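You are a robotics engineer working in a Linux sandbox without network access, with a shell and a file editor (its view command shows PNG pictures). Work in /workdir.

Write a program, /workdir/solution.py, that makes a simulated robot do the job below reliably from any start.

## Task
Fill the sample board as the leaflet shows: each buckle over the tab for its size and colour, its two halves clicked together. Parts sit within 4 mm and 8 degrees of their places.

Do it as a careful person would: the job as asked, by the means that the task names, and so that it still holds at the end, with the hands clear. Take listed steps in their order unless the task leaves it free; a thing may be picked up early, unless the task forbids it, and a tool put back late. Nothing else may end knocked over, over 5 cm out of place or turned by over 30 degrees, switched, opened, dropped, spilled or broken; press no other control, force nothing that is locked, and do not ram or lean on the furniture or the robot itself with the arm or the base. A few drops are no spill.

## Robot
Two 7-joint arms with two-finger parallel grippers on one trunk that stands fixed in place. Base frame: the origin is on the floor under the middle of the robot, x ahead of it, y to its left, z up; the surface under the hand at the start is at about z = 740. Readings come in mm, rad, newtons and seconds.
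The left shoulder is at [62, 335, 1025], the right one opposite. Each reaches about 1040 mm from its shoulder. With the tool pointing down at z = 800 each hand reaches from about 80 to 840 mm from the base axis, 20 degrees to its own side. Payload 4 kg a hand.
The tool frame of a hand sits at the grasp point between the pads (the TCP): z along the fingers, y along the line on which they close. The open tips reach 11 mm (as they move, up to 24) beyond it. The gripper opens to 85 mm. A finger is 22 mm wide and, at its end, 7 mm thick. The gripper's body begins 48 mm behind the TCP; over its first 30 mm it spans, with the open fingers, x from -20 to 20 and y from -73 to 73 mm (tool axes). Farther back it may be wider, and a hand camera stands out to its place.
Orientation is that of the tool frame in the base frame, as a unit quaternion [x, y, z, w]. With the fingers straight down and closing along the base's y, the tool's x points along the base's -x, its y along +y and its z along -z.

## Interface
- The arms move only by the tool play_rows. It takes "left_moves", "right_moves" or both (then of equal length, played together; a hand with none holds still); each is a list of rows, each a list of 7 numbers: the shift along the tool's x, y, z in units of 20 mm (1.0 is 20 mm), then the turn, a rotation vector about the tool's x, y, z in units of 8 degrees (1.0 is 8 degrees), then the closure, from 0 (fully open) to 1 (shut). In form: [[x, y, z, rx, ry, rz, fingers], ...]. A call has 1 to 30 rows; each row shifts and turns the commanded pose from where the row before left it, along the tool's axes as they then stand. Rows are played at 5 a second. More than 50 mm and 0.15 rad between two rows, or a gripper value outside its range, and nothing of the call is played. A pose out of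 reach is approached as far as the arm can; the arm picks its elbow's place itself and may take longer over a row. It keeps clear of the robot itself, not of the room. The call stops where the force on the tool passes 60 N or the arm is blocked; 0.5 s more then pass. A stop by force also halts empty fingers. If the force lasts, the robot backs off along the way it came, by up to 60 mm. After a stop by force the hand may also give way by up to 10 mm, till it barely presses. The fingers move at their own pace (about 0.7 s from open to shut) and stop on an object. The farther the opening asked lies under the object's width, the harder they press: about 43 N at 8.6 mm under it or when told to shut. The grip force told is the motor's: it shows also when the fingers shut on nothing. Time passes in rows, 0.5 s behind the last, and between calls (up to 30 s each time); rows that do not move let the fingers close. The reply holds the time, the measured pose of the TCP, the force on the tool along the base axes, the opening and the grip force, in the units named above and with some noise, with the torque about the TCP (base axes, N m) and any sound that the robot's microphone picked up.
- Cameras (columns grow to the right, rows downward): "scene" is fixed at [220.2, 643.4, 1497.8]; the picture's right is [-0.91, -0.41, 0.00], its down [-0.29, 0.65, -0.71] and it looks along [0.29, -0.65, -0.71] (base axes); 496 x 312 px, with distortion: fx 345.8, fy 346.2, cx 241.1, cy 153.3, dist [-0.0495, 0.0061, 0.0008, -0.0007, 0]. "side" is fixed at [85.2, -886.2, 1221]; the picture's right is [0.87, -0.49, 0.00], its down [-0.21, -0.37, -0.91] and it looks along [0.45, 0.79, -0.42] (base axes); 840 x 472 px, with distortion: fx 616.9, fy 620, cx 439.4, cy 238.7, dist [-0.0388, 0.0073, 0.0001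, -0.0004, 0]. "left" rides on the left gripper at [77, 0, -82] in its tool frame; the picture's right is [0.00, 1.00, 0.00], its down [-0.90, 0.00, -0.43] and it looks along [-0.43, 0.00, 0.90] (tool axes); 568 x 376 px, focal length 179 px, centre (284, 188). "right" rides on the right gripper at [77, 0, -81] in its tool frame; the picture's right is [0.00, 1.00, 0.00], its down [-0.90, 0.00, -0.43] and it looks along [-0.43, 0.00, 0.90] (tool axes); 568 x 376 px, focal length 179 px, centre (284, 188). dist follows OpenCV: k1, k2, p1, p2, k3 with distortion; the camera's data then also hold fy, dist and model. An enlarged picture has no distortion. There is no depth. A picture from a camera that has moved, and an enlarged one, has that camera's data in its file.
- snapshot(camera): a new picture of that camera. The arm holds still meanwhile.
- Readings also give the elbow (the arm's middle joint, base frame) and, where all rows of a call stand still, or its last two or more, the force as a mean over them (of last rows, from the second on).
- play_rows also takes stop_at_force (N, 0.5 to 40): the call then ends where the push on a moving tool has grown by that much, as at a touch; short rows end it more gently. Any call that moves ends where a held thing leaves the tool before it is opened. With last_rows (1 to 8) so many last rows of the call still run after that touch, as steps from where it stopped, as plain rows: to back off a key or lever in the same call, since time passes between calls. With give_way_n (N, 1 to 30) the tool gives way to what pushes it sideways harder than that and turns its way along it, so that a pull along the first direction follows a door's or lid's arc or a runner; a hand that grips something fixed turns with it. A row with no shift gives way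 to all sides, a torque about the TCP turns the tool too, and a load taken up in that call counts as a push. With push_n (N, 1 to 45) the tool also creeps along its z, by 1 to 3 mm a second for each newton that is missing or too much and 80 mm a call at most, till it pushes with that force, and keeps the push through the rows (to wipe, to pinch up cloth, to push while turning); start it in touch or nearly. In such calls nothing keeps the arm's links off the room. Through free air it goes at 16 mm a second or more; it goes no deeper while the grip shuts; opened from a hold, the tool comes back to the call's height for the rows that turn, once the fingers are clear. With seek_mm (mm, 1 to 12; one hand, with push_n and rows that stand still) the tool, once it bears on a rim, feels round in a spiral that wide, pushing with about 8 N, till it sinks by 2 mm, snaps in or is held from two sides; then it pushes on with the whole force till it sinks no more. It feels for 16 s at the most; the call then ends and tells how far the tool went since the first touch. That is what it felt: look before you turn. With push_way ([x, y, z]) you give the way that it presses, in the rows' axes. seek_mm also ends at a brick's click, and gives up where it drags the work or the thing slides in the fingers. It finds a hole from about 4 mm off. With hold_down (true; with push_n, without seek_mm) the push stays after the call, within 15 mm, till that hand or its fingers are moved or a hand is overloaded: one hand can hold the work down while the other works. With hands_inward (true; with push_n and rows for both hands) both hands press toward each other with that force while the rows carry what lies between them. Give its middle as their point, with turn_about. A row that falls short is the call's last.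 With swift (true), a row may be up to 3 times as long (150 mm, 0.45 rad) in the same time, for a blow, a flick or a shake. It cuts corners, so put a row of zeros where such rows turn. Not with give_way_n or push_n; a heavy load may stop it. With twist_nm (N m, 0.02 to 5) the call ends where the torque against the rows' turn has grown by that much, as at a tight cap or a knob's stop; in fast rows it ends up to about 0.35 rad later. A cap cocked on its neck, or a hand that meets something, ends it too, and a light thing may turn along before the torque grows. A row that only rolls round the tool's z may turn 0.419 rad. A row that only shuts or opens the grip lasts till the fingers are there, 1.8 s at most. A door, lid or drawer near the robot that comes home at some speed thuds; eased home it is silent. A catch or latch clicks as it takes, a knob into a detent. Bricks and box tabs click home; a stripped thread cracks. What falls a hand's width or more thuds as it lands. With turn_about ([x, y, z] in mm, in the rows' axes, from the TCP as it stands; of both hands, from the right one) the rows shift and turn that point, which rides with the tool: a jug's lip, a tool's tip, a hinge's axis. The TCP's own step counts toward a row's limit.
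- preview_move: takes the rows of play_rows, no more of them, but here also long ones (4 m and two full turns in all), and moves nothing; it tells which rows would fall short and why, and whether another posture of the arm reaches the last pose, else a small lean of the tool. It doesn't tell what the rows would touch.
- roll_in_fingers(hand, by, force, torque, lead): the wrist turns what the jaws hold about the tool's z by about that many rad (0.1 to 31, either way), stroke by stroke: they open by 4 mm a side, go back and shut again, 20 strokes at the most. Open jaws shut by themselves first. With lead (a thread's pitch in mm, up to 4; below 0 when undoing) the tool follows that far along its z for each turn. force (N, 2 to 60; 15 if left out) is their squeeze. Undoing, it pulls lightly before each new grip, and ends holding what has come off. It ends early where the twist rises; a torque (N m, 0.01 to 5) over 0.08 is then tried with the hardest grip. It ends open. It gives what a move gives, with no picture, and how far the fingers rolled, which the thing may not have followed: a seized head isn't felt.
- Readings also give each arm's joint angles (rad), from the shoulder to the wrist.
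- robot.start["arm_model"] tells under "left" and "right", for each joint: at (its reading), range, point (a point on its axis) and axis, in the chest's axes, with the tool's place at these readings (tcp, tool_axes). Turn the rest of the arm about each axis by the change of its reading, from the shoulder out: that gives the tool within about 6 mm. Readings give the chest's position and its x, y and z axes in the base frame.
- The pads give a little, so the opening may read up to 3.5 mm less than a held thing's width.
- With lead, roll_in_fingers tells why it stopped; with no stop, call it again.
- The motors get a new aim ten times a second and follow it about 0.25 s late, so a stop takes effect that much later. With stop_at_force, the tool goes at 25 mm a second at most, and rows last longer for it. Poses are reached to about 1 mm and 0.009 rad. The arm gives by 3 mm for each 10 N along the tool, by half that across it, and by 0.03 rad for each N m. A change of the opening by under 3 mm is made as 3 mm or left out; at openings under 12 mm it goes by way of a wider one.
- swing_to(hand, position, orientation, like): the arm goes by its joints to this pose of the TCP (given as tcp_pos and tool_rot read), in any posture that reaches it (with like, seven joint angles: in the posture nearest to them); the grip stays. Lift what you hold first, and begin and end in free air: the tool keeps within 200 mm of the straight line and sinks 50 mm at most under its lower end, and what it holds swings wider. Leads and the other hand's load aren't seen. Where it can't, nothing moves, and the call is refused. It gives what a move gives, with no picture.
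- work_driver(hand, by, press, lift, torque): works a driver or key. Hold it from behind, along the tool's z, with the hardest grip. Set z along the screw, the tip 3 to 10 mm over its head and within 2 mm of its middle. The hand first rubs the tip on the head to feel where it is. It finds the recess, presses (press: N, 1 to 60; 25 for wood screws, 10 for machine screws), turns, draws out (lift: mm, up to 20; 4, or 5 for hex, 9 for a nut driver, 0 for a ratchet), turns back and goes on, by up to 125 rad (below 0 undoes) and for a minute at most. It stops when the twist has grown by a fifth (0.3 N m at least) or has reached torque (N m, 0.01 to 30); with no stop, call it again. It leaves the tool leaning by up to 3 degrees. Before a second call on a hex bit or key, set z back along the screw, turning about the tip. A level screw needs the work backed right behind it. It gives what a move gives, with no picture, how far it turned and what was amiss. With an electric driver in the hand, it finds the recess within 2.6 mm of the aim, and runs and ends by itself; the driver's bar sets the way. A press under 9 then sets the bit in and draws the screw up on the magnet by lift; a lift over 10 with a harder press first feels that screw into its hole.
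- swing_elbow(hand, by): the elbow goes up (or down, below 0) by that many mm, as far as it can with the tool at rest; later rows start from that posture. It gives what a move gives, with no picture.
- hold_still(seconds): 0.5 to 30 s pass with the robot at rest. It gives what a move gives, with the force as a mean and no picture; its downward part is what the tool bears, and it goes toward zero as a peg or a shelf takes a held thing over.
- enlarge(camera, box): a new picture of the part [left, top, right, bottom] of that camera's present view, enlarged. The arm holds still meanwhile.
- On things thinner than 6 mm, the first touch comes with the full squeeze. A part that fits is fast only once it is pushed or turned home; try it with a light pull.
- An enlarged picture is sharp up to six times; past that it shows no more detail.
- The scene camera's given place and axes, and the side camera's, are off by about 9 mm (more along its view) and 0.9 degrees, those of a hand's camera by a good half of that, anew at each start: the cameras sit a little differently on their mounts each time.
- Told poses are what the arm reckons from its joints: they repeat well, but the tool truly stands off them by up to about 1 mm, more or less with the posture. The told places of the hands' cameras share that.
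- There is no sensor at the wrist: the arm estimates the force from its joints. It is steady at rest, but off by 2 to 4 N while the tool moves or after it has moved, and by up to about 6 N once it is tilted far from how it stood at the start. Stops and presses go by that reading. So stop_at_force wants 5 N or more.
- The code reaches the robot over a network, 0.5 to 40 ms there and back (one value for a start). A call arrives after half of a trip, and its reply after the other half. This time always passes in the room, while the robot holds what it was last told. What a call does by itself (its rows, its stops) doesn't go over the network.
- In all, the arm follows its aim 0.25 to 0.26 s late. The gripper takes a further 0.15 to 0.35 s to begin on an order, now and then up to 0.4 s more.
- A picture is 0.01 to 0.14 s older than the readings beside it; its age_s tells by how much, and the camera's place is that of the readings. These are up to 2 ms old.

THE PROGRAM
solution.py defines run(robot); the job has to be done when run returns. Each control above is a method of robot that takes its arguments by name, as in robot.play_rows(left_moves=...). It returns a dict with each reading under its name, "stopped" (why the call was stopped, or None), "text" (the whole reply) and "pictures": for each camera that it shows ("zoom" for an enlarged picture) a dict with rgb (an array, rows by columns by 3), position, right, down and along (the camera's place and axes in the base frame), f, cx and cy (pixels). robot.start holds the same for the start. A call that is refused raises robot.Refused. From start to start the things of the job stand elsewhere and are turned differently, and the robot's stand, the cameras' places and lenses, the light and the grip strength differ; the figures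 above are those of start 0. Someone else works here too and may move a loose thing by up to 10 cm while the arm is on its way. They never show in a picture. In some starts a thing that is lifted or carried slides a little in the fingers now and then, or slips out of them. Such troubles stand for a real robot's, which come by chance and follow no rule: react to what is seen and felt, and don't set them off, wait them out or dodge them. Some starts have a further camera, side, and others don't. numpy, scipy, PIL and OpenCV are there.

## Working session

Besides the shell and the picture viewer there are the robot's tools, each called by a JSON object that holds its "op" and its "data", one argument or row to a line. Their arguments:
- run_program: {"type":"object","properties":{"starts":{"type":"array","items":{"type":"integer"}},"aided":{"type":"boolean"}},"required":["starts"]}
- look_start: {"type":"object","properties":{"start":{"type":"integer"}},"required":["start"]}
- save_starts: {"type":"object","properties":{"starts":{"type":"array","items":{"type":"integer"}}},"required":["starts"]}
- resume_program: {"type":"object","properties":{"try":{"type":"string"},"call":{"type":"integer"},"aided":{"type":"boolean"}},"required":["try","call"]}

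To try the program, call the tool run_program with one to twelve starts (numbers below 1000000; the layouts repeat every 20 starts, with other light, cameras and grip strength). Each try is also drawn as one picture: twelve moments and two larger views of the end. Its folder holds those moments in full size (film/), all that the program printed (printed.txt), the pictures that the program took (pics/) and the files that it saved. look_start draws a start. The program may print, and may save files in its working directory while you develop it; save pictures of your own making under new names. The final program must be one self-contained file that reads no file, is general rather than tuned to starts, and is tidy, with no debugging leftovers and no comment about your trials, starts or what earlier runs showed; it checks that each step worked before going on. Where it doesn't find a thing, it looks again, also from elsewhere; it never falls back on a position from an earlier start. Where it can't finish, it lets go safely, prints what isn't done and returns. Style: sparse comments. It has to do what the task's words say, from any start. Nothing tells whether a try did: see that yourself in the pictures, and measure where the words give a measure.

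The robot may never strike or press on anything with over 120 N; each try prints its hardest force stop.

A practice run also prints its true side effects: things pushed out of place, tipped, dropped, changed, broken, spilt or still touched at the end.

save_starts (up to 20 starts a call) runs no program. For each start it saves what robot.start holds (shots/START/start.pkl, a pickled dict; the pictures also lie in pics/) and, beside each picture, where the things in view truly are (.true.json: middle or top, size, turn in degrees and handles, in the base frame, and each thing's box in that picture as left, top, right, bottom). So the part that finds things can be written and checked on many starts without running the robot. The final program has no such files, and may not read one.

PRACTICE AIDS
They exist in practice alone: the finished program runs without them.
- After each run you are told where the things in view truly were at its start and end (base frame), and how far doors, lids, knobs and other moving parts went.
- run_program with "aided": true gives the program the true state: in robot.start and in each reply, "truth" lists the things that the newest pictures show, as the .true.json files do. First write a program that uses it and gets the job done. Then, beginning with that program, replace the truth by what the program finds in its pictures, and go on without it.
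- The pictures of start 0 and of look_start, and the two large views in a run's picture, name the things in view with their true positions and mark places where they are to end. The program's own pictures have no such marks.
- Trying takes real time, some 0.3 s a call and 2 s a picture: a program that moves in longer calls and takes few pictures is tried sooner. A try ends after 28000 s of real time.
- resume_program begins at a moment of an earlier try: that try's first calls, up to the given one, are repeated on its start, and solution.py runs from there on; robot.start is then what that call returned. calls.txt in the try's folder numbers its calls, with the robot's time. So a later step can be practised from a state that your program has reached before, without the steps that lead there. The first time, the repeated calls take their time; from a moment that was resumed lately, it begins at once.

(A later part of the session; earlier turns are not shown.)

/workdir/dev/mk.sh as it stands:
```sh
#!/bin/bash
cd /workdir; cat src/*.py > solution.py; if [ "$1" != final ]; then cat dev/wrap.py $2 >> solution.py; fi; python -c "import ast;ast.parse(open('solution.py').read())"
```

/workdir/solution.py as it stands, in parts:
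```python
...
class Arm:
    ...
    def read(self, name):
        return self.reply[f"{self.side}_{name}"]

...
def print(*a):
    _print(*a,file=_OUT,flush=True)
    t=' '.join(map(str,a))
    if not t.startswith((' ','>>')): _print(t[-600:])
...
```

{"op": "run_program", "data": {
  "starts": [330,370,300,344,362,387,371,313,343,45],
  "aided": true
}}

```text
start 330: the program ran to its end; ended at 740 s after 480 calls; force stops 0; side effects: none; picture: runs/028_start330/film.png
truly, at the start (base frame, mm): wide black buckle body middle [547.0, 355.0, 755.0], turned -90.0 degrees; wide red buckle body middle [449.0, 437.0, 755.0], turned -90.0 degrees; wide teal buckle body middle [449.0, 273.0, 755.0], turned -90.0 degrees; narrow black buckle body middle [445.0, 355.0, 754.0], turned -90.0 degrees; narrow red buckle body middle [543.0, 273.0, 754.0], turned -90.0 degrees; narrow teal buckle body middle [543.0, 437.0, 754.0], turned -90.0 degrees; wide black buckle clip middle [438.0, -297.0, 755.0], turned -89.0 degrees; wide red buckle clip middle [537.0, -131.0, 755.0], turned -89.0 degrees; wide teal buckle clip middle [538.0, -213.0, 755.0], turned -89.0 degrees; narrow black buckle clip middle [537.0, -295.0, 754.0], turned -89.0 degrees; narrow red buckle clip middle [433.0, -215.0, 754.0], turned -89.0 degrees; narrow teal buckle clip middle [431.0, -133.0, 754.0], turned -89.0 degrees; buckle clip board middle [488.0, -214.0, 744.0], turned -89.0 degrees; buckle body board middle [495.0, 355.0, 744.0], turned -90.0 degrees; buckle sample board middle [515.0, 70.0, 751.0], turned -90.0 degrees; leaflet middle [800.0, 84.0, 873.0], turned -95.0 degrees
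truly, at the end (base frame, mm): wide black buckle body middle [597.0, 154.0, 757.0], turned -90.0 degrees; wide red buckle body middle [597.0, 70.0, 758.0], turned -90.0 degrees; wide teal buckle body middle [597.0, -13.0, 757.0], turned -90.0 degrees; narrow black buckle body middle [462.0, 153.0, 756.0], turned -89.0 degrees; narrow red buckle body middle [463.0, 71.0, 756.0], turned -91.0 degrees; narrow teal buckle body middle [463.0, -13.0, 756.0], turned -90.0 degrees; wide black buckle clip middle [573.0, 154.0, 757.0], turned -90.0 degrees; wide red buckle clip middle [573.0, 70.0, 758.0], turned -90.0 degrees; wide teal buckle clip middle [573.0, -13.0, 757.0], turned -90.0 degrees; narrow black buckle clip middle [439.0, 153.0, 756.0], turned -89.0 degrees; narrow red buckle clip middle [439.0, 72.0, 756.0], turned -91.0 degrees; narrow teal buckle clip middle [439.0, -13.0, 756.0], turned -90.0 degrees; buckle body board middle [495.0, 355.0, 744.0], turned -90.0 degrees; buckle clip board middle [488.0, -214.0, 744.0], turned -89.0 degrees; teal cord lock barrel middle [660.0, -595.0, 764.0], turned -90.0 degrees
Trying again: stopped in row 9 (right hand): the held thing left the tool; the commanded pose is now the measured one
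All six buckles are on their tabs and closed.
END sim 740 real 748 pictures 114 calls 480

start 370: the program ran to its end; ended at 765 s after 493 calls; force stops 0; side effects: none; picture: runs/028_start370/film.png
truly, at the start (base frame, mm): wide black buckle body middle [547.0, 355.0, 755.0], turned -90.0 degrees; wide red buckle body middle [449.0, 437.0, 755.0], turned -90.0 degrees; wide teal buckle body middle [449.0, 273.0, 755.0], turned -90.0 degrees; narrow black buckle body middle [445.0, 355.0, 754.0], turned -90.0 degrees; narrow red buckle body middle [543.0, 273.0, 754.0], turned -90.0 degrees; narrow teal buckle body middle [543.0, 437.0, 754.0], turned -90.0 degrees; wide black buckle clip middle [438.0, -297.0, 755.0], turned -89.0 degrees; wide red buckle clip middle [537.0, -131.0, 755.0], turned -89.0 degrees; wide teal buckle clip middle [538.0, -213.0, 755.0], turned -89.0 degrees; narrow black buckle clip middle [537.0, -295.0, 754.0], turned -89.0 degrees; narrow red buckle clip middle [433.0, -215.0, 754.0], turned -89.0 degrees; narrow teal buckle clip middle [431.0, -133.0, 754.0], turned -89.0 degrees; buckle clip board middle [488.0, -214.0, 744.0], turned -89.0 degrees; buckle body board middle [495.0, 355.0, 744.0], turned -90.0 degrees; buckle sample board middle [515.0, 70.0, 751.0], turned -90.0 degrees; leaflet middle [800.0, 83.0, 873.0], turned -95.0 degrees
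truly, at the end (base frame, mm): wide black buckle body middle [597.0, 154.0, 757.0], turned -90.0 degrees; wide red buckle body middle [597.0, 70.0, 757.0], turned -90.0 degrees; wide teal buckle body middle [597.0, -13.0, 757.0], turned -90.0 degrees; narrow black buckle body middle [464.0, 153.0, 756.0], turned -89.0 degrees; narrow red buckle body middle [464.0, 69.0, 756.0], turned -90.0 degrees; narrow teal buckle body middle [464.0, -13.0, 756.0], turned -90.0 degrees; wide black buckle clip middle [574.0, 154.0, 757.0], turned -90.0 degrees; wide red buckle clip middle [573.0, 70.0, 757.0], turned -90.0 degrees; wide teal buckle clip middle [573.0, -13.0, 757.0], turned -90.0 degrees; narrow black buckle clip middle [440.0, 152.0, 756.0], turned -89.0 degrees; narrow red buckle clip middle [440.0, 69.0, 756.0], turned -90.0 degrees; narrow teal buckle clip middle [440.0, -13.0, 756.0], turned -90.0 degrees; buckle body board middle [495.0, 355.0, 744.0], turned -90.0 degrees; buckle clip board middle [488.0, -214.0, 744.0], turned -89.0 degrees; teal cord lock barrel middle [660.0, -595.0, 764.0], turned -90.0 degrees
All six buckles are on their tabs and closed.
END sim 765 real 769 pictures 111 calls 493

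start 300: the program ran to its end; ended at 744 s after 480 calls; force stops 0; side effects: none; picture: runs/028_start300/film.png
truly, at the start (base frame, mm): wide black buckle body middle [497.0, 214.0, 755.0], turned -94.0 degrees; wide red buckle body middle [405.0, 302.0, 755.0], turned -94.0 degrees; wide teal buckle body middle [394.0, 138.0, 755.0], turned -94.0 degrees; narrow black buckle body middle [396.0, 220.0, 754.0], turned -94.0 degrees; narrow red buckle body middle [488.0, 132.0, 754.0], turned -94.0 degrees; narrow teal buckle body middle [499.0, 296.0, 754.0], turned -94.0 degrees; wide black buckle clip middle [395.0, -442.0, 755.0], turned -94.0 degrees; wide red buckle clip middle [508.0, -285.0, 755.0], turned -94.0 degrees; wide teal buckle clip middle [502.0, -367.0, 755.0], turned -94.0 degrees; narrow black buckle clip middle [493.0, -448.0, 754.0], turned -94.0 degrees; narrow red buckle clip middle [397.0, -360.0, 754.0], turned -94.0 degrees; narrow teal buckle clip middle [403.0, -278.0, 754.0], turned -94.0 degrees; buckle clip board middle [452.0, -363.0, 744.0], turned -94.0 degrees; buckle sample board middle [465.0, -80.0, 751.0], turned -90.0 degrees; buckle body board middle [445.0, 217.0, 744.0], turned -94.0 degrees
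truly, at the end (base frame, mm): wide black buckle body middle [546.0, 4.0, 757.0], turned -90.0 degrees; wide red buckle body middle [547.0, -79.0, 757.0], turned -90.0 degrees; wide teal buckle body middle [547.0, -163.0, 757.0], turned -90.0 degrees; narrow black buckle body middle [413.0, 3.0, 756.0], turned -90.0 degrees; narrow red buckle body middle [413.0, -80.0, 756.0], turned -90.0 degrees; narrow teal buckle body middle [414.0, -163.0, 756.0], turned -90.0 degrees; wide black buckle clip middle [522.0, 4.0, 757.0], turned -90.0 degrees; wide red buckle clip middle [523.0, -79.0, 757.0], turned -90.0 degrees; wide teal buckle clip middle [523.0, -163.0, 757.0], turned -90.0 degrees; narrow black buckle clip middle [390.0, 3.0, 756.0], turned -90.0 degrees; narrow red buckle clip middle [390.0, -79.0, 756.0], turned -90.0 degrees; narrow teal buckle clip middle [390.0, -163.0, 756.0], turned -90.0 degrees; buckle clip board middle [452.0, -363.0, 744.0], turned -94.0 degrees; buckle body board middle [445.0, 217.0, 744.0], turned -94.0 degrees
Trying again: stopped in row 7 (left hand): the held thing left the tool; the commanded pose is now the measured one
All six buckles are on their tabs and closed.
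END sim 744 real 703 pictures 112 calls 480

start 344: the program ran to its end; ended at 726 s after 463 calls; force stops 0; side effects: none; picture: runs/028_start344/film.png
truly, at the start (base frame, mm): wide black buckle body middle [503.0, 399.0, 755.0], turned -95.0 degrees; wide red buckle body middle [412.0, 490.0, 755.0], turned -95.0 degrees; wide teal buckle body middle [398.0, 326.0, 755.0], turned -95.0 degrees; narrow black buckle body middle [402.0, 408.0, 754.0], turned -95.0 degrees; narrow red buckle body middle [492.0, 318.0, 754.0], turned -95.0 degrees; narrow teal buckle body middle [506.0, 481.0, 754.0], turned -95.0 degrees; wide black buckle clip middle [393.0, -235.0, 755.0], turned -90.0 degrees; wide red buckle clip middle [494.0, -70.0, 755.0], turned -90.0 degrees; wide teal buckle clip middle [495.0, -152.0, 755.0], turned -90.0 degrees; narrow black buckle clip middle [492.0, -234.0, 754.0], turned -90.0 degrees; narrow red buckle clip middle [389.0, -153.0, 754.0], turned -90.0 degrees; narrow teal buckle clip middle [389.0, -71.0, 754.0], turned -90.0 degrees; buckle body board middle [451.0, 404.0, 744.0], turned -95.0 degrees; buckle clip board middle [444.0, -152.0, 744.0], turned -90.0 degrees; buckle sample board middle [465.0, 120.0, 751.0], turned -90.0 degrees; lining middle [826.0, 488.0, 759.0], its own corners [[797.0, 548.0, 741.0], [723.0, 427.0, 752.0], [910.0, 483.0, 741.0], [832.0, 607.0, 741.0]], 30% lying open
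truly, at the end (base frame, mm): wide black buckle body middle [547.0, 204.0, 758.0], turned -90.0 degrees; wide red buckle body middle [546.0, 121.0, 758.0], turned -90.0 degrees; wide teal buckle body middle [546.0, 38.0, 758.0], turned -91.0 degrees; narrow black buckle body middle [413.0, 203.0, 756.0], turned -91.0 degrees; narrow red buckle body middle [413.0, 121.0, 756.0], turned -90.0 degrees; narrow teal buckle body middle [413.0, 37.0, 756.0], turned -90.0 degrees; wide black buckle clip middle [523.0, 204.0, 758.0], turned -90.0 degrees; wide red buckle clip middle [523.0, 120.0, 758.0], turned -90.0 degrees; wide teal buckle clip middle [522.0, 38.0, 758.0], turned -91.0 degrees; narrow black buckle clip middle [390.0, 204.0, 756.0], turned -91.0 degrees; narrow red buckle clip middle [389.0, 121.0, 756.0], turned -90.0 degrees; narrow teal buckle clip middle [390.0, 37.0, 756.0], turned -90.0 degrees; buckle body board middle [451.0, 404.0, 744.0], turned -95.0 degrees; teal cord lock barrel middle [610.0, -545.0, 764.0], turned -90.0 degrees; red cord lock barrel middle [670.0, -545.0, 764.0], turned -90.0 degrees; barrel block middle [670.0, -545.0, 746.0], turned -90.0 degrees
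All six buckles are on their tabs and closed.
END sim 726 real 732 pictures 109 calls 463

start 362: the program ran to its end; ended at 748 s after 494 calls; force stops 0; side effects: none; picture: runs/028_start362/film.png
truly, at the start (base frame, mm): wide black buckle body middle [657.0, 307.0, 755.0], turned -85.0 degrees; wide red buckle body middle [552.0, 381.0, 755.0], turned -85.0 degrees; wide teal buckle body middle [566.0, 218.0, 755.0], turned -85.0 degrees; narrow black buckle body middle [555.0, 299.0, 754.0], turned -85.0 degrees; narrow red buckle body middle [660.0, 225.0, 754.0], turned -85.0 degrees; narrow teal buckle body middle [646.0, 389.0, 754.0], turned -85.0 degrees; wide black buckle clip middle [541.0, -338.0, 755.0], turned -94.0 degrees; wide red buckle clip middle [655.0, -182.0, 755.0], turned -94.0 degrees; wide teal buckle clip middle [649.0, -264.0, 755.0], turned -94.0 degrees; narrow black buckle clip middle [639.0, -345.0, 754.0], turned -94.0 degrees; narrow red buckle clip middle [544.0, -256.0, 754.0], turned -94.0 degrees; narrow teal buckle clip middle [549.0, -174.0, 754.0], turned -94.0 degrees; buckle clip board middle [598.0, -260.0, 744.0], turned -94.0 degrees; buckle sample board middle [615.0, 20.0, 751.0], turned -90.0 degrees; buckle body board middle [605.0, 303.0, 744.0], turned -85.0 degrees
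truly, at the end (base frame, mm): wide black buckle body middle [697.0, 103.0, 758.0], turned -90.0 degrees; wide red buckle body middle [697.0, 20.0, 758.0], turned -90.0 degrees; wide teal buckle body middle [697.0, -62.0, 758.0], turned -91.0 degrees; narrow black buckle body middle [563.0, 103.0, 756.0], turned -89.0 degrees; narrow red buckle body middle [563.0, 20.0, 756.0], turned -89.0 degrees; narrow teal buckle body middle [564.0, -62.0, 756.0], turned -90.0 degrees; wide black buckle clip middle [674.0, 103.0, 758.0], turned -90.0 degrees; wide red buckle clip middle [674.0, 20.0, 758.0], turned -90.0 degrees; wide teal buckle clip middle [674.0, -62.0, 758.0], turned -91.0 degrees; narrow black buckle clip middle [539.0, 103.0, 756.0], turned -89.0 degrees; narrow red buckle clip middle [539.0, 19.0, 756.0], turned -89.0 degrees; narrow teal buckle clip middle [540.0, -62.0, 756.0], turned -90.0 degrees; buckle body board middle [605.0, 303.0, 744.0], turned -85.0 degrees; buckle clip board middle [598.0, -260.0, 744.0], turned -94.0 degrees
All six buckles are on their tabs and closed.
END sim 748 real 704 pictures 117 calls 494

start 387: the program ran to its end; ended at 742 s after 475 calls; force stops 0; side effects: none; picture: runs/028_start387/film.png
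truly, at the start (base frame, mm): wide black buckle body middle [508.0, 301.0, 755.0], turned -89.0 degrees; wide red buckle body middle [408.0, 381.0, 755.0], turned -89.0 degrees; wide teal buckle body middle [412.0, 217.0, 755.0], turned -89.0 degrees; narrow black buckle body middle [407.0, 299.0, 754.0], turned -89.0 degrees; narrow red buckle body middle [507.0, 219.0, 754.0], turned -89.0 degrees; narrow teal buckle body middle [503.0, 383.0, 754.0], turned -89.0 degrees; wide black buckle clip middle [407.0, -343.0, 755.0], turned -93.0 degrees; wide red buckle clip middle [519.0, -185.0, 755.0], turned -93.0 degrees; wide teal buckle clip middle [514.0, -267.0, 755.0], turned -93.0 degrees; narrow black buckle clip middle [506.0, -349.0, 754.0], turned -93.0 degrees; narrow red buckle clip middle [409.0, -261.0, 754.0], turned -93.0 degrees; narrow teal buckle clip middle [414.0, -179.0, 754.0], turned -93.0 degrees; buckle body board middle [456.0, 300.0, 744.0], turned -89.0 degrees; buckle clip board middle [464.0, -264.0, 744.0], turned -93.0 degrees; buckle sample board middle [465.0, 20.0, 751.0], turned -90.0 degrees
truly, at the end (base frame, mm): wide black buckle body middle [547.0, 103.0, 757.0], turned -90.0 degrees; wide red buckle body middle [547.0, 20.0, 758.0], turned -91.0 degrees; wide teal buckle body middle [546.0, -63.0, 758.0], turned -90.0 degrees; narrow black buckle body middle [413.0, 103.0, 756.0], turned -90.0 degrees; narrow red buckle body middle [413.0, 20.0, 756.0], turned -90.0 degrees; narrow teal buckle body middle [413.0, -63.0, 756.0], turned -90.0 degrees; wide black buckle clip middle [523.0, 103.0, 757.0], turned -90.0 degrees; wide red buckle clip middle [523.0, 20.0, 758.0], turned -91.0 degrees; wide teal buckle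 clip middle [523.0, -63.0, 758.0], turned -90.0 degrees; narrow black buckle clip middle [390.0, 103.0, 756.0], turned -90.0 degrees; narrow red buckle clip middle [390.0, 20.0, 756.0], turned -90.0 degrees; narrow teal buckle clip middle [389.0, -63.0, 756.0], turned -90.0 degrees; buckle body board middle [456.0, 300.0, 744.0], turned -89.0 degrees; buckle clip board middle [464.0, -264.0, 744.0], turned -93.0 degrees; teal cord lock barrel middle [610.0, -645.0, 764.0], turned -90.0 degrees; red cord lock barrel middle [670.0, -645.0, 764.0], turned -90.0 degrees
All six buckles are on their tabs and closed.
END sim 742 real 682 pictures 109 calls 475

start 371: the program ran to its end; ended at 744 s after 473 calls; force stops 0; side effects: none; picture: runs/028_start371/film.png
truly, at the start (base frame, mm): wide black buckle body middle [547.0, 255.0, 755.0], turned -90.0 degrees; wide red buckle body middle [449.0, 337.0, 755.0], turned -90.0 degrees; wide teal buckle body middle [449.0, 173.0, 755.0], turned -90.0 degrees; narrow black buckle body middle [445.0, 255.0, 754.0], turned -90.0 degrees; narrow red buckle body middle [543.0, 173.0, 754.0], turned -90.0 degrees; narrow teal buckle body middle [543.0, 337.0, 754.0], turned -90.0 degrees; wide black buckle clip middle [425.0, -391.0, 755.0], turned -89.0 degrees; wide red buckle clip middle [524.0, -225.0, 755.0], turned -89.0 degrees; wide teal buckle clip middle [526.0, -307.0, 755.0], turned -89.0 degrees; narrow black buckle clip middle [524.0, -389.0, 754.0], turned -89.0 degrees; narrow red buckle clip middle [420.0, -309.0, 754.0], turned -89.0 degrees; narrow teal buckle clip middle [419.0, -227.0, 754.0], turned -89.0 degrees; buckle body board middle [495.0, 255.0, 744.0], turned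 -90.0 degrees; buckle clip board middle [475.0, -308.0, 744.0], turned -89.0 degrees; buckle sample board middle [515.0, -30.0, 751.0], turned -90.0 degrees
truly, at the end (base frame, mm): wide black buckle body middle [596.0, 54.0, 758.0], turned -91.0 degrees; wide red buckle body middle [597.0, -30.0, 757.0], turned -90.0 degrees; wide teal buckle body middle [597.0, -113.0, 757.0], turned -90.0 degrees; narrow black buckle body middle [463.0, 53.0, 756.0], turned -90.0 degrees; narrow red buckle body middle [463.0, -30.0, 756.0], turned -90.0 degrees; narrow teal buckle body middle [463.0, -113.0, 756.0], turned -90.0 degrees; wide black buckle clip middle [573.0, 54.0, 758.0], turned -91.0 degrees; wide red buckle clip middle [573.0, -29.0, 757.0], turned -90.0 degrees; wide teal buckle clip middle [573.0, -113.0, 757.0], turned -90.0 degrees; narrow black buckle clip middle [439.0, 53.0, 756.0], turned -90.0 degrees; narrow red buckle clip middle [439.0, -30.0, 756.0], turned -90.0 degrees; narrow teal buckle clip middle [440.0, -113.0, 756.0], turned -90.0 degrees; buckle clip board middle [475.0, -308.0, 744.0], turned -89.0 degrees; buckle body board middle [495.0, 255.0, 744.0], turned -90.0 degrees
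All six buckles are on their tabs and closed.
END sim 744 real 705 pictures 109 calls 473

start 313: the program ran to its end; ended at 748 s after 467 calls; force stops 0; side effects: none; picture: runs/028_start313/film.png
truly, at the start (base frame, mm): wide black buckle body middle [597.0, 405.0, 755.0], turned -90.0 degrees; wide red buckle body middle [499.0, 487.0, 755.0], turned -90.0 degrees; wide teal buckle body middle [499.0, 323.0, 755.0], turned -90.0 degrees; narrow black buckle body middle [495.0, 405.0, 754.0], turned -90.0 degrees; narrow red buckle body middle [593.0, 323.0, 754.0], turned -90.0 degrees; narrow teal buckle body middle [593.0, 487.0, 754.0], turned -90.0 degrees; wide black buckle clip middle [494.0, -247.0, 755.0], turned -90.0 degrees; wide red buckle clip middle [596.0, -83.0, 755.0], turned -90.0 degrees; wide teal buckle clip middle [596.0, -165.0, 755.0], turned -90.0 degrees; narrow black buckle clip middle [592.0, -247.0, 754.0], turned -90.0 degrees; narrow red buckle clip middle [490.0, -165.0, 754.0], turned -90.0 degrees; narrow teal buckle clip middle [490.0, -83.0, 754.0], turned -90.0 degrees; buckle clip board middle [545.0, -165.0, 744.0], turned -90.0 degrees; buckle body board middle [545.0, 405.0, 744.0], turned -90.0 degrees; buckle sample board middle [565.0, 120.0, 751.0], turned -90.0 degrees
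truly, at the end (base frame, mm): wide black buckle body middle [646.0, 203.0, 758.0], turned -90.0 degrees; wide red buckle body middle [646.0, 121.0, 758.0], turned -90.0 degrees; wide teal buckle body middle [647.0, 37.0, 757.0], turned -90.0 degrees; narrow black buckle body middle [513.0, 203.0, 756.0], turned -90.0 degrees; narrow red buckle body middle [513.0, 119.0, 756.0], turned -90.0 degrees; narrow teal buckle body middle [512.0, 37.0, 756.0], turned -90.0 degrees; wide black buckle clip middle [622.0, 203.0, 758.0], turned -90.0 degrees; wide red buckle clip middle [623.0, 121.0, 758.0], turned -90.0 degrees; wide teal buckle clip middle [623.0, 37.0, 757.0], turned -90.0 degrees; narrow black buckle clip middle [490.0, 203.0, 756.0], turned -90.0 degrees; narrow red buckle clip middle [490.0, 119.0, 756.0], turned -90.0 degrees; narrow teal buckle clip middle [489.0, 37.0, 756.0], turned -90.0 degrees; buckle body board middle [545.0, 405.0, 744.0], turned -90.0 degrees; teal cord lock barrel middle [710.0, -545.0, 764.0], turned -90.0 degrees; buckle clip board middle [545.0, -165.0, 744.0], turned -90.0 degrees
All six buckles are on their tabs and closed.
END sim 748 real 662 pictures 109 calls 467

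start 343: the program ran to its end; ended at 745 s after 476 calls; force stops 0; side effects: none; picture: runs/028_start343/film.png
truly, at the start (base frame, mm): wide black buckle body middle [497.0, 364.0, 755.0], turned -94.0 degrees; wide red buckle body middle [405.0, 453.0, 755.0], turned -94.0 degrees; wide teal buckle body middle [394.0, 289.0, 755.0], turned -94.0 degrees; narrow black buckle body middle [396.0, 371.0, 754.0], turned -94.0 degrees; narrow red buckle body middle [488.0, 283.0, 754.0], turned -94.0 degrees; narrow teal buckle body middle [499.0, 446.0, 754.0], turned -94.0 degrees; wide black buckle clip middle [386.0, -296.0, 755.0], turned -87.0 degrees; wide red buckle clip middle [478.0, -126.0, 755.0], turned -87.0 degrees; wide teal buckle clip middle [483.0, -208.0, 755.0], turned -87.0 degrees; narrow black buckle clip middle [484.0, -290.0, 754.0], turned -87.0 degrees; narrow red buckle clip middle [378.0, -214.0, 754.0], turned -87.0 degrees; narrow teal buckle clip middle [373.0, -132.0, 754.0], turned -87.0 degrees; buckle clip board middle [433.0, -211.0, 744.0], turned -87.0 degrees; buckle body board middle [445.0, 368.0, 744.0], turned -94.0 degrees; buckle sample board middle [465.0, 70.0, 751.0], turned -90.0 degrees; leaflet middle [788.0, 99.0, 873.0], turned -73.0 degrees
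truly, at the end (base frame, mm): wide black buckle body middle [547.0, 153.0, 757.0], turned -90.0 degrees; wide red buckle body middle [547.0, 69.0, 758.0], turned -90.0 degrees; wide teal buckle body middle [546.0, -14.0, 757.0], turned -90.0 degrees; narrow black buckle body middle [414.0, 153.0, 756.0], turned -90.0 degrees; narrow red buckle body middle [413.0, 70.0, 756.0], turned -90.0 degrees; narrow teal buckle body middle [413.0, -13.0, 756.0], turned -90.0 degrees; wide black buckle clip middle [524.0, 153.0, 757.0], turned -90.0 degrees; wide red buckle clip middle [523.0, 69.0, 758.0], turned -90.0 degrees; wide teal buckle clip middle [523.0, -14.0, 757.0], turned -90.0 degrees; narrow black buckle clip middle [390.0, 153.0, 756.0], turned -90.0 degrees; narrow red buckle clip middle [389.0, 70.0, 756.0], turned -90.0 degrees; narrow teal buckle clip middle [389.0, -13.0, 756.0], turned -90.0 degrees; buckle body board middle [445.0, 368.0, 744.0], turned -94.0 degrees; buckle clip board middle [433.0, -211.0, 744.0], turned -87.0 degrees; teal cord lock barrel middle [610.0, -595.0, 764.0], turned -90.0 degrees; red cord lock barrel middle [670.0, -595.0, 764.0], turned -90.0 degrees
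All six buckles are on their tabs and closed.
END sim 745 real 700 pictures 111 calls 476

start 45: the program ran to its end; ended at 773 s after 474 calls; force stops 0; side effects: none; picture: runs/028_start45/film.png
truly, at the start (base frame, mm): wide black buckle body middle [460.0, 348.0, 755.0], turned -89.0 degrees; wide red buckle body middle [361.0, 428.0, 755.0], turned -89.0 degrees; wide teal buckle body middle [364.0, 264.0, 755.0], turned -89.0 degrees; narrow black buckle body middle [359.0, 346.0, 754.0], turned -89.0 degrees; narrow red buckle body middle [458.0, 266.0, 754.0], turned -89.0 degrees; narrow teal buckle body middle [456.0, 430.0, 754.0], turned -89.0 degrees; wide black buckle clip middle [323.0, -295.0, 755.0], turned -90.0 degrees; wide red buckle clip middle [424.0, -130.0, 755.0], turned -90.0 degrees; wide teal buckle clip middle [425.0, -212.0, 755.0], turned -90.0 degrees; narrow black buckle clip middle [422.0, -294.0, 754.0], turned -90.0 degrees; narrow red buckle clip middle [319.0, -213.0, 754.0], turned -90.0 degrees; narrow teal buckle clip middle [319.0, -131.0, 754.0], turned -90.0 degrees; buckle body board middle [408.0, 347.0, 744.0], turned -89.0 degrees; buckle clip board middle [374.0, -212.0, 744.0], turned -90.0 degrees; lining middle [776.0, 438.0, 759.0], its own corners [[747.0, 498.0, 741.0], [673.0, 377.0, 752.0], [860.0, 433.0, 741.0], [782.0, 556.0, 741.0]], 30% lying open; leaflet middle [813.0, -63.0, 873.0], turned -84.0 degrees
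truly, at the end (base frame, mm): wide black buckle body middle [497.0, 153.0, 757.0], turned -90.0 degrees; wide red buckle body middle [496.0, 70.0, 758.0], turned -90.0 degrees; wide teal buckle body middle [497.0, -13.0, 757.0], turned -90.0 degrees; narrow black buckle body middle [363.0, 153.0, 756.0], turned -89.0 degrees; narrow red buckle body middle [363.0, 70.0, 756.0], turned -90.0 degrees; narrow teal buckle body middle [363.0, -13.0, 756.0], turned -90.0 degrees; wide black buckle clip middle [473.0, 153.0, 757.0], turned -90.0 degrees; wide red buckle clip middle [473.0, 69.0, 758.0], turned -90.0 degrees; wide teal buckle clip middle [473.0, -13.0, 757.0], turned -90.0 degrees; narrow black buckle clip middle [340.0, 153.0, 756.0], turned -89.0 degrees; narrow red buckle clip middle [340.0, 70.0, 756.0], turned -90.0 degrees; narrow teal buckle clip middle [339.0, -13.0, 756.0], turned -90.0 degrees; buckle body board middle [408.0, 347.0, 744.0], turned -89.0 degrees; teal cord lock barrel middle [560.0, -595.0, 764.0], turned -90.0 degrees; buckle clip board middle [374.0, -212.0, 744.0], turned -90.0 degrees; red cord lock barrel middle [620.0, -595.0, 764.0], turned -90.0 degrees
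All six buckles are on their tabs and closed.
END sim 773 real 785 pictures 111 calls 474
```

```bash
cd /workdir && for f in runs/028*/trace.txt runs/023*/trace.txt; do echo "$f bring $(grep -c '>> bring' $f) slide $(grep -c '>> slide' $f) pinch $(grep -c '>> pinch' $f) snaps $(grep -c 'HEARD.*snap' $f) touches: $(grep 'feel True' $f | awk '{printf "%s/%s ",$5,$7}')"; done; grep -h HEARD runs/028*/trace.txt | sort | uniq -c; cat dev/exp4.py
```

```text
runs/028_start300/trace.txt bring 13 slide 6 pinch 6 snaps 6 touches: -0.8/1.6 0.2/3.2 0.0/3.8 0.1/2.3 -0.4/2.5 0.5/1.9 
runs/028_start313/trace.txt bring 12 slide 6 pinch 6 snaps 6 touches: -0.1/2.0 0.3/5.8 
runs/028_start330/trace.txt bring 13 slide 6 pinch 6 snaps 6 touches: -0.0/5.8 0.6/2.9 -0.2/3.7 -0.7/4.8 -0.6/2.1 
runs/028_start343/trace.txt bring 12 slide 6 pinch 6 snaps 6 touches: -0.3/6.1 
runs/028_start344/trace.txt bring 12 slide 6 pinch 6 snaps 6 touches: 0.0/1.6 -0.7/2.2 
runs/028_start362/trace.txt bring 14 slide 6 pinch 6 snaps 6 touches: -0.2/9.7 0.2/2.2 
runs/028_start370/trace.txt bring 12 slide 6 pinch 6 snaps 6 touches: 0.7/3.1 
runs/028_start371/trace.txt bring 12 slide 6 pinch 6 snaps 6 touches: -0.7/1.3 -0.3/2.1 
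runs/028_start387/trace.txt bring 12 slide 6 pinch 6 snaps 6 touches: -0.0/2.0 
runs/028_start45/trace.txt bring 12 slide 6 pinch 6 snaps 6 touches: 0.3/1.3 0.3/2.3 0.8/2.2 0.1/2.0 -0.3/2.1 -0.1/1.9 
runs/023_start212/trace.txt bring 12 slide 6 pinch 6 snaps 6 touches: 0.7/1.6 0.5/2.2 0.0/2.3 0.4/2.0 
runs/023_start216/trace.txt bring 14 slide 6 pinch 6 snaps 6 touches: -0.5/1.4 0.1/2.2 0.7/2.2 -0.6/2.0 
runs/023_start28/trace.txt bring 12 slide 6 pinch 6 snaps 6 touches: -0.5/2.2 -0.3/2.1 
     60     HEARD snap
_rng=np.random.default_rng(int(_time.time()*1000)%100000); _drops={}
_carry=Job.carry
def _tr(self,arm,part,tag):
    r=arm.robot.snapshot(camera='scene')
    tr=[t for t in r.get('truth',[]) if t['name']==f'{part.size} {part.colour} buckle {part.kind}']
    print('  '+tag,part,[(np.round(place(inv(self.board),t['centre'])).tolist(),t['yaw'],t.get('tilt'),t['foot_top_z']) for t in tr])
def _c(self,arm,part,grip,held,spot):
    if _drops.get(str(part),0)<1 and arm.holds(grip.span):
        _drops[str(part)]=1
        goal=raised(self.board@spot@inv(held),CARRY); a=arm.pose
        if _rng.random()<.65:
            side=np.sign((inv(self.board)@a)[1,3])
            mid=a.copy(); mid[:3,3]=place(self.board,(_rng.uniform(-70,50),side*_rng.uniform(132,160),a[2,3]-self.board[2,3]))
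            mid=mid@turn(z=_rng.uniform(-15,15))@turn(x=_rng.choice([0,0,1])*_rng.uniform(25,40)*arm.outward)
        else:
            t=_rng.uniform(.5,1); mid=a.copy(); mid[:3,3]=a[:3,3]*(1-t)+goal[:3,3]*t+(0,0,25)
            mid=mid@turn(x=_rng.uniform(45,60)*arm.outward)
        with suppress(Setback): arm.move(mid,25)
        arm.grip(grip.span+14); arm.move(raised(a@shift(*(inv(a)@arm.pose)[:3,3]),40)); arm.grip(grip.span-10)
        _tr(self,arm,part,'DROP')
        raise Setback('dropped')
    return _carry(self,arm,part,grip,held,spot)
Job.carry=_c
_lf=Job.lay_flat
def _l(self,part):
    _tr(self,self.active,part,'BEFORE')
    try: _lf(self,part)
    finally: _tr(self,self.active,part,'AFTER')
Job.lay_flat=_l
_p2=print
def print(*a):
    _p2(*(('  '+a[0],) if str(a[0]).startswith('Trying') else a))
```

```bash
cd /workdir && for s in 313 330 343 362; do echo == $s; awk '{a[NR]=$0} /feel True/ && $7>4.5 {for(i=NR-4;i<=NR;i++)print a[i]; n=4; next} n>0{print; n--; if(!n)print "--"}' runs/028_start$s/trace.txt | cut -c1-150; done; grep '>> ' runs/028_start362/trace.txt | cut -c1-60 | tr '\n' ';'
```

```text
== 313
    #100 fit_part black 448.8 204.1 790.5 0.1 3.6 -0.6 | d -0.3 0.3 0.3 0.3 -11.3 -0.4 | s 0.69 n 86
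    #100 fit_part black 448.9 203.6 793.7 0.2 -11.8 -0.1 | d -1.1 -0.2 -3.5 0.4 3.4 -0.0 | s 0.38 n 62
    r centre_on -0.8 0.2 -26.9 -0.7 3.8 -0.6
    r align off 0.7 0.2 0.4 -0.0 -0.1 -0.1
    r feel True off 0.3 -1.2 5.8 -0.0 -0.0 0.3 F [0.5, -0.5, 0.3]
    r grip 49 -> 49.1 N 0.1 z 779.0 F [0.5, -0.5, -0.6]
>> slide_in narrow black clip narrow black body t=688 call 431
    plan left (-14, True, 33, 8) tilt 0 seat
    #101 fit_part black 450.7 201.2 751.2 0.0 -0.0 0.5 | d 1.5 -1.8 0.6 0.0 -0.0 0.5 | s 0.92 n 200
--
== 330
    #55 fit_part black 520.9 153.9 794.7 0.2 0.3 0.5 | d -0.2 -0.0 -2.4 -0.3 0.5 -0.2 | s 0.41 n 86
    #55 fit_part black 520.4 153.9 793.0 0.2 4.7 0.5 | d -0.7 -0.0 -4.1 -0.2 5.0 -0.2 | s 0.88 n 174
    r centre_on -0.3 0.0 -27.3 -0.1 4.9 0.2
    r align off -0.1 0.1 -0.0 0.4 -0.2 -0.2
    r feel True off -0.0 0.1 5.8 -0.1 0.1 -0.2 F [-1.1, 0.6, 1.0]
    r grip 62 -> 62.4 N 0.1 z 779.2 F [-1.4, 0.9, 0.4]
>> slide_in wide black clip wide black body t=332 call 212
    plan left (-14, True, 46, 8) tilt 0 seat
    #56 fit_part black 521.2 153.3 750.2 0.0 0.1 0.2 | d -2.1 -0.3 0.1 0.0 0.1 -0.1 | s 0.88 n 249
--
    #80 fit_part teal 399.1 -13.7 791.7 0.1 0.5 0.7 | d -0.4 0.2 0.2 0.0 -14.6 -0.0 | s 0.78 n 107
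    #80 fit_part teal 400.5 -13.7 794.9 0.1 -13.2 0.6 | d 0.1 0.1 -3.9 -0.1 1.7 -0.1 | s 0.56 n 90
    r centre_on 0.8 0.1 -28.6 0.0 0.1 0.1
    r align off -1.1 -0.3 0.1 0.0 0.2 -0.0
    r feel True off -0.7 0.3 4.8 0.2 -0.3 -0.0 F [-2.2, 1.8, 0.3]
    r grip 49 -> 49.2 N 0.0 z 779.1 F [-2.0, 1.9, -0.7]
>> slide_in narrow teal clip narrow teal body t=495 call 321
    plan right (-14, True, 33, 8) tilt 0 seat
    #81 fit_part teal 399.0 -11.9 750.8 0.0 -0.0 0.3 | d -1.5 0.3 0.4 0.0 -0.0 0.1 | s 0.86 n 189
--
== 343
    #82 fit_part teal 348.6 -12.0 792.2 -0.3 -2.9 -0.0 | d 0.5 0.0 -2.6 -0.5 -2.7 -0.3 | s 0.53 n 78
    #82 fit_part teal 347.3 -11.9 791.2 0.1 4.5 -0.1 | d -0.3 0.1 -0.1 -0.1 -10.3 -0.3 | s 0.88 n 113
    r centre_on 0.5 0.1 -27.4 -0.0 4.5 -0.1
    r align off 0.1 -0.5 -0.3 0.1 -0.2 -0.0
    r feel True off -0.3 -0.5 6.1 -0.1 0.2 -0.2 F [0.5, -0.4, 2.8]
    r grip 49 -> 49.6 N 0.0 z 779.7 F [0.7, -0.1, 1.6]
>> slide_in narrow teal clip narrow teal body t=520 call 332
    plan right (-14, True, 33, 8) tilt 0 seat
    #83 fit_part teal 349.7 -13.6 750.6 -0.0 -0.0 -0.3 | d -0.6 -0.5 0.7 -0.0 -0.0 -0.3 | s 0.87 n 185
--
== 362
    #31 fit_part black 610.9 103.6 791.0 -1.3 -6.3 0.3 | d 0.1 -0.2 -15.6 -1.0 -21.3 -0.3 | s 0.63 n 92
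    #31 fit_part black 614.0 103.7 786.1 -0.8 -9.9 0.8 | d -0.6 -0.1 1.3 -0.5 5.0 0.4 | s 0.70 n 108
    l centre_on -1.4 0.2 -26.3 -0.0 -7.8 0.4
    l align off -0.1 0.0 -0.2 0.0 0.3 -0.1
    l feel True off -0.2 -0.5 9.7 0.0 0.4 -0.1 F [1.7, -0.8, 0.9]
    l grip 62 -> 62.3 N 0.2 z 782.3 F [1.5, -1.0, 0.7]
>> bring wide black body t=140 call 92
    plan left (41, True, 46, 8) tilt 0 seat
    #32 fit_part black 615.1 103.7 749.6 0.0 0.1 0.8 | d 1.6 -0.8 -0.6 0.0 0.1 0.4 | s 0.86 n 164
--
>> calibrate t=0 call None;>> find_board t=4 call 1;>> calibrate t=27 call 15;>> find_board t=30 call 16;>> bring wide teal body t=53 call 30;>> search wide teal body t=53 call 30;>> survey t=53 call 30;>> bring wide red body t=86 call 53;>> bring wide black body t=112 call 71;>> into_lay_by wide black body t=128 call 84;>> bring wide black body t=140 call 92;>> bring wide teal clip t=165 call 113;>> search wide teal clip t=165 call 113;>> survey t=165 call 113;>> into_lay_by wide teal clip t=185 call 126;>> slide_in wide teal clip wide teal body t=201 call 136;>> pinch wide teal clip wide teal body t=226 call 156;>> bring wide red clip t=246 call 167;>> into_lay_by wide red clip t=258 call 174;>> slide_in wide red clip wide red body t=274 call 184;>> pinch wide red clip wide red body t=306 call 205;>> bring wide black clip t=326 call 216;>> into_lay_by wide black clip t=344 call 227;>> slide_in wide black clip wide black body t=359 call 235;>> find_board t=392 call 256;>> bring wide black body t=394 call 258;>> pinch wide black clip wide black body t=396 call 260;>> bring narrow teal body t=416 call 271;>> bring narrow red body t=447 call 292;>> bring narrow black body t=474 call 312;>> bring narrow teal clip t=498 call 330;>> into_lay_by narrow teal clip t=516 call 342;>> slide_in narrow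 teal clip narrow teal body t=531 call 352;>> pinch narrow teal clip narrow teal body t=559 call 375;>> bring narrow red clip t=579 call 386;>> into_lay_by narrow red clip t=590 call 393;>> slide_in narrow red clip narrow red body t=608 call 404;>> pinch narrow red clip narrow red body t=634 call 426;>> bring narrow black clip t=651 call 434;>> into_lay_by narrow black clip t=666 call 444;>> slide_in narrow black clip narrow black body t=684 call 4;>> pinch narrow black clip narrow black body t=718 call 477;>> inspect t=738 call 488;>> find_board t=738 call 488;
```

```bash
cd /workdir && dev/mk.sh dev dev/exp4.py
```

```text
(no output)
```

{"op": "run_program", "data": {
  "starts": [212,381,342,317],
  "aided": true
}}

```text
start 212: the program ran to its end; ended at 1711 s after 1047 calls; force stops 0; side effects: none; picture: runs/029_start212/film.png
truly, at the start (base frame, mm): wide black buckle body middle [655.0, 407.0, 755.0], turned -96.0 degrees; wide red buckle body middle [566.0, 499.0, 755.0], turned -96.0 degrees; wide teal buckle body middle [550.0, 335.0, 755.0], turned -96.0 degrees; narrow black buckle body middle [554.0, 417.0, 754.0], turned -96.0 degrees; narrow red buckle body middle [644.0, 326.0, 754.0], turned -96.0 degrees; narrow teal buckle body middle [660.0, 489.0, 754.0], turned -96.0 degrees; wide black buckle clip middle [522.0, -247.0, 755.0], turned -89.0 degrees; wide red buckle clip middle [622.0, -82.0, 755.0], turned -89.0 degrees; wide teal buckle clip middle [623.0, -164.0, 755.0], turned -89.0 degrees; narrow black buckle clip middle [620.0, -246.0, 754.0], turned -89.0 degrees; narrow red buckle clip middle [517.0, -165.0, 754.0], turned -89.0 degrees; narrow teal buckle clip middle [516.0, -83.0, 754.0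], turned -89.0 degrees; buckle clip board middle [572.0, -164.0, 744.0], turned -89.0 degrees; buckle body board middle [604.0, 413.0, 744.0], turned -96.0 degrees; buckle sample board middle [615.0, 120.0, 751.0], turned -90.0 degrees; leaflet middle [918.0, 15.0, 873.0], turned -91.0 degrees
truly, at the end (base frame, mm): wide black buckle body middle [697.0, 203.0, 757.0], turned -90.0 degrees; wide red buckle body middle [696.0, 121.0, 758.0], turned -90.0 degrees; wide teal buckle body middle [697.0, 37.0, 757.0], turned -90.0 degrees; narrow black buckle body middle [563.0, 203.0, 756.0], turned -90.0 degrees; narrow red buckle body middle [563.0, 121.0, 756.0], turned 90.0 degrees; narrow teal buckle body middle [563.0, 37.0, 756.0], turned -90.0 degrees; wide black buckle clip middle [674.0, 203.0, 757.0], turned -90.0 degrees; wide red buckle clip middle [673.0, 121.0, 758.0], turned -90.0 degrees; wide teal buckle clip middle [673.0, 36.0, 757.0], turned -90.0 degrees; narrow black buckle clip middle [540.0, 203.0, 756.0], turned -90.0 degrees; narrow red buckle clip middle [539.0, 120.0, 756.0], turned -90.0 degrees; narrow teal buckle clip middle [540.0, 37.0, 756.0], turned -90.0 degrees; buckle body board middle [604.0, 413.0, 744.0], turned -96.0 degrees; buckle clip board middle [572.0, -164.0, 744.0], turned -89.0 degrees
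All six buckles are on their tabs and closed.
END sim 1711 real 986 pictures 229 calls 1047

start 381: the program ran to its end; ended at 1277 s after 842 calls; force stops 0; side effects: none; picture: runs/029_start381/film.png
truly, at the start (base frame, mm): wide black buckle body middle [605.0, 409.0, 755.0], turned -87.0 degrees; wide red buckle body middle [503.0, 487.0, 755.0], turned -87.0 degrees; wide teal buckle body middle [511.0, 323.0, 755.0], turned -87.0 degrees; narrow black buckle body middle [504.0, 405.0, 754.0], turned -87.0 degrees; narrow red buckle body middle [605.0, 327.0, 754.0], turned -87.0 degrees; narrow teal buckle body middle [598.0, 491.0, 754.0], turned -87.0 degrees; wide black buckle clip middle [482.0, -239.0, 755.0], turned -88.0 degrees; wide red buckle clip middle [578.0, -71.0, 755.0], turned -88.0 degrees; wide teal buckle clip middle [581.0, -153.0, 755.0], turned -88.0 degrees; narrow black buckle clip middle [580.0, -235.0, 754.0], turned -88.0 degrees; narrow red buckle clip middle [475.0, -157.0, 754.0], turned -88.0 degrees; narrow teal buckle clip middle [472.0, -75.0, 754.0], turned -88.0 degrees; buckle body board middle [553.0, 407.0, 744.0], turned -87.0 degrees; buckle clip board middle [530.0, -155.0, 744.0], turned -88.0 degrees; buckle sample board middle [565.0, 120.0, 751.0], turned -90.0 degrees
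truly, at the end (base frame, mm): wide black buckle body middle [647.0, 203.0, 758.0], turned -89.0 degrees; wide red buckle body middle [647.0, 119.0, 757.0], turned -90.0 degrees; wide teal buckle body middle [647.0, 36.0, 757.0], turned -89.0 degrees; narrow black buckle body middle [513.0, 203.0, 756.0], turned -90.0 degrees; narrow red buckle body middle [513.0, 119.0, 756.0], turned -90.0 degrees; narrow teal buckle body middle [513.0, 37.0, 756.0], turned 90.0 degrees; wide black buckle clip middle [624.0, 202.0, 758.0], turned -89.0 degrees; wide red buckle clip middle [623.0, 119.0, 757.0], turned -90.0 degrees; wide teal buckle clip middle [623.0, 36.0, 757.0], turned -89.0 degrees; narrow black buckle clip middle [490.0, 203.0, 756.0], turned -90.0 degrees; narrow red buckle clip middle [490.0, 119.0, 756.0], turned -90.0 degrees; narrow teal buckle clip middle [490.0, 37.0, 756.0], turned -90.0 degrees; buckle body board middle [553.0, 407.0, 744.0], turned -87.0 degrees; teal cord lock barrel middle [710.0, -545.0, 764.0], turned -90.0 degrees; buckle clip board middle [530.0, -156.0, 744.0], turned -88.0 degrees
All six buckles are on their tabs and closed.
END sim 1277 real 775 pictures 175 calls 842

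start 342: the program ran to its end; ended at 1296 s after 868 calls; force stops 0; side effects: none; picture: runs/029_start342/film.png
truly, at the start (base frame, mm): wide black buckle body middle [657.0, 307.0, 755.0], turned -85.0 degrees; wide red buckle body middle [552.0, 381.0, 755.0], turned -85.0 degrees; wide teal buckle body middle [566.0, 218.0, 755.0], turned -85.0 degrees; narrow black buckle body middle [555.0, 299.0, 754.0], turned -85.0 degrees; narrow red buckle body middle [660.0, 225.0, 754.0], turned -85.0 degrees; narrow teal buckle body middle [646.0, 389.0, 754.0], turned -85.0 degrees; wide black buckle clip middle [541.0, -338.0, 755.0], turned -94.0 degrees; wide red buckle clip middle [655.0, -182.0, 755.0], turned -94.0 degrees; wide teal buckle clip middle [649.0, -264.0, 755.0], turned -94.0 degrees; narrow black buckle clip middle [639.0, -345.0, 754.0], turned -94.0 degrees; narrow red buckle clip middle [544.0, -256.0, 754.0], turned -94.0 degrees; narrow teal buckle clip middle [549.0, -174.0, 754.0], turned -94.0 degrees; buckle clip board middle [598.0, -260.0, 744.0], turned -94.0 degrees; buckle sample board middle [615.0, 20.0, 751.0], turned -90.0 degrees; buckle body board middle [605.0, 303.0, 744.0], turned -85.0 degrees
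truly, at the end (base frame, mm): wide black buckle body middle [696.0, 103.0, 757.0], turned -90.0 degrees; wide red buckle body middle [697.0, 19.0, 757.0], turned -90.0 degrees; wide teal buckle body middle [696.0, -63.0, 757.0], turned -90.0 degrees; narrow black buckle body middle [563.0, 103.0, 756.0], turned 90.0 degrees; narrow red buckle body middle [563.0, 20.0, 756.0], turned -90.0 degrees; narrow teal buckle body middle [562.0, -63.0, 756.0], turned -90.0 degrees; wide black buckle clip middle [673.0, 103.0, 757.0], turned -90.0 degrees; wide red buckle clip middle [673.0, 20.0, 757.0], turned -90.0 degrees; wide teal buckle clip middle [673.0, -63.0, 757.0], turned -90.0 degrees; narrow black buckle clip middle [540.0, 103.0, 756.0], turned -90.0 degrees; narrow red buckle clip middle [540.0, 20.0, 756.0], turned -90.0 degrees; narrow teal buckle clip middle [539.0, -63.0, 756.0], turned -90.0 degrees; buckle body board middle [605.0, 303.0, 744.0], turned -85.0 degrees; buckle clip board middle [598.0, -260.0, 744.0], turned -94.0 degrees
All six buckles are on their tabs and closed.
END sim 1296 real 746 pictures 183 calls 868

start 317: the program ran to its end; ended at 1698 s after 1140 calls; force stops 0; side effects: none; picture: runs/029_start317/film.png
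truly, at the start (base frame, mm): wide black buckle body middle [497.0, 345.0, 755.0], turned -92.0 degrees; wide red buckle body middle [402.0, 430.0, 755.0], turned -92.0 degrees; wide teal buckle body middle [397.0, 266.0, 755.0], turned -92.0 degrees; narrow black buckle body middle [396.0, 348.0, 754.0], turned -92.0 degrees; narrow red buckle body middle [491.0, 263.0, 754.0], turned -92.0 degrees; narrow teal buckle body middle [497.0, 427.0, 754.0], turned -92.0 degrees; wide black buckle clip middle [394.0, -297.0, 755.0], turned -90.0 degrees; wide red buckle clip middle [496.0, -133.0, 755.0], turned -90.0 degrees; wide teal buckle clip middle [496.0, -215.0, 755.0], turned -90.0 degrees; narrow black buckle clip middle [492.0, -297.0, 754.0], turned -90.0 degrees; narrow red buckle clip middle [390.0, -215.0, 754.0], turned -90.0 degrees; narrow teal buckle clip middle [390.0, -133.0, 754.0], turned -90.0 degrees; buckle clip board middle [445.0, -215.0, 744.0], turned -90.0 degrees; buckle body board middle [445.0, 347.0, 744.0], turned -92.0 degrees; buckle sample board middle [465.0, 70.0, 751.0], turned -90.0 degrees; lining middle [826.0, 437.0, 759.0], its own corners [[797.0, 498.0, 741.0], [723.0, 376.0, 752.0], [910.0, 433.0, 741.0], [832.0, 556.0, 741.0]], 30% lying open
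truly, at the end (base frame, mm): wide black buckle body middle [547.0, 153.0, 758.0], turned -90.0 degrees; wide red buckle body middle [547.0, 70.0, 758.0], turned -90.0 degrees; wide teal buckle body middle [546.0, -12.0, 757.0], turned -91.0 degrees; narrow black buckle body middle [413.0, 153.0, 756.0], turned -90.0 degrees; narrow red buckle body middle [413.0, 69.0, 756.0], turned -90.0 degrees; narrow teal buckle body middle [414.0, -13.0, 756.0], turned -90.0 degrees; wide black buckle clip middle [523.0, 153.0, 758.0], turned -90.0 degrees; wide red buckle clip middle [524.0, 70.0, 758.0], turned -90.0 degrees; wide teal buckle clip middle [523.0, -12.0, 757.0], turned -91.0 degrees; narrow black buckle clip middle [390.0, 153.0, 756.0], turned -90.0 degrees; narrow red buckle clip middle [390.0, 69.0, 756.0], turned -90.0 degrees; narrow teal buckle clip middle [390.0, -13.0, 756.0], turned -90.0 degrees; buckle body board middle [445.0, 347.0, 744.0], turned -92.0 degrees; buckle clip board middle [445.0, -215.0, 744.0], turned -90.0 degrees; teal cord lock barrel middle [610.0, -595.0, 764.0], turned -90.0 degrees; red cord lock barrel middle [670.0, -595.0, 764.0], turned -90.0 degrees
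All six buckles are on their tabs and closed.
END sim 1698 real 1001 pictures 261 calls 1140
```

```bash
cd /workdir && dev/mk.sh final && awk 'length>120' solution.py | wc -l && (python -m pyflakes solution.py 2>/dev/null || echo "no pyflakes"); python - <<'EOF'
import ast,re,collections
s=open('/workdir/solution.py').read(); t=ast.parse(s)
names=[n.name for n in ast.walk(t) if isinstance(n,(ast.FunctionDef,ast.ClassDef))]+[x.id for n in t.body if isinstance(n,ast.Assign) for tg in n.targets for x in ast.walk(tg) if isinstance(x,ast.Name)]
print('used once:',[n for n in set(names) if len(re.findall(r'\b'+n+r'\b',s))<2])
print([l.strip() for l in s.splitlines() if 'print(' in l or 'open(' in l or 'truth' in l])
EOF
tail -25 solution.py; md5sum solution.py
```

```text
0
no pyflakes
used once: ['__str__', 'run']
['print(f"Trying again: {setback}")', 'print("Not done: " + ", ".join(undone) if undone else "All six buckles are on their tabs and closed.")', 'print(f"Stopped: {setback}")']
    def work(self):
        self.prepare()
        self.fill()
        for _ in range(3):
            self.attempt(self.inspect)
            if all(part.done for part in self.parts):
                return
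            self.fill()

    def finish(self):
        for arm in self.arms:
            with suppress(Setback):
                arm.move(arm.rest, opening=OPEN)
        undone = [str(part) for part in self.parts if not part.done] if self.parts else ["all buckles"]
        print("Not done: " + ", ".join(undone) if undone else "All six buckles are on their tabs and closed.")


def run(robot):
    job = Job(robot)
    try:
        job.work()
    except Setback as setback:
        print(f"Stopped: {setback}")
    finally:
        job.finish()
5642e02b4bf1f3060bbe97d32d55ea17  solution.py
```

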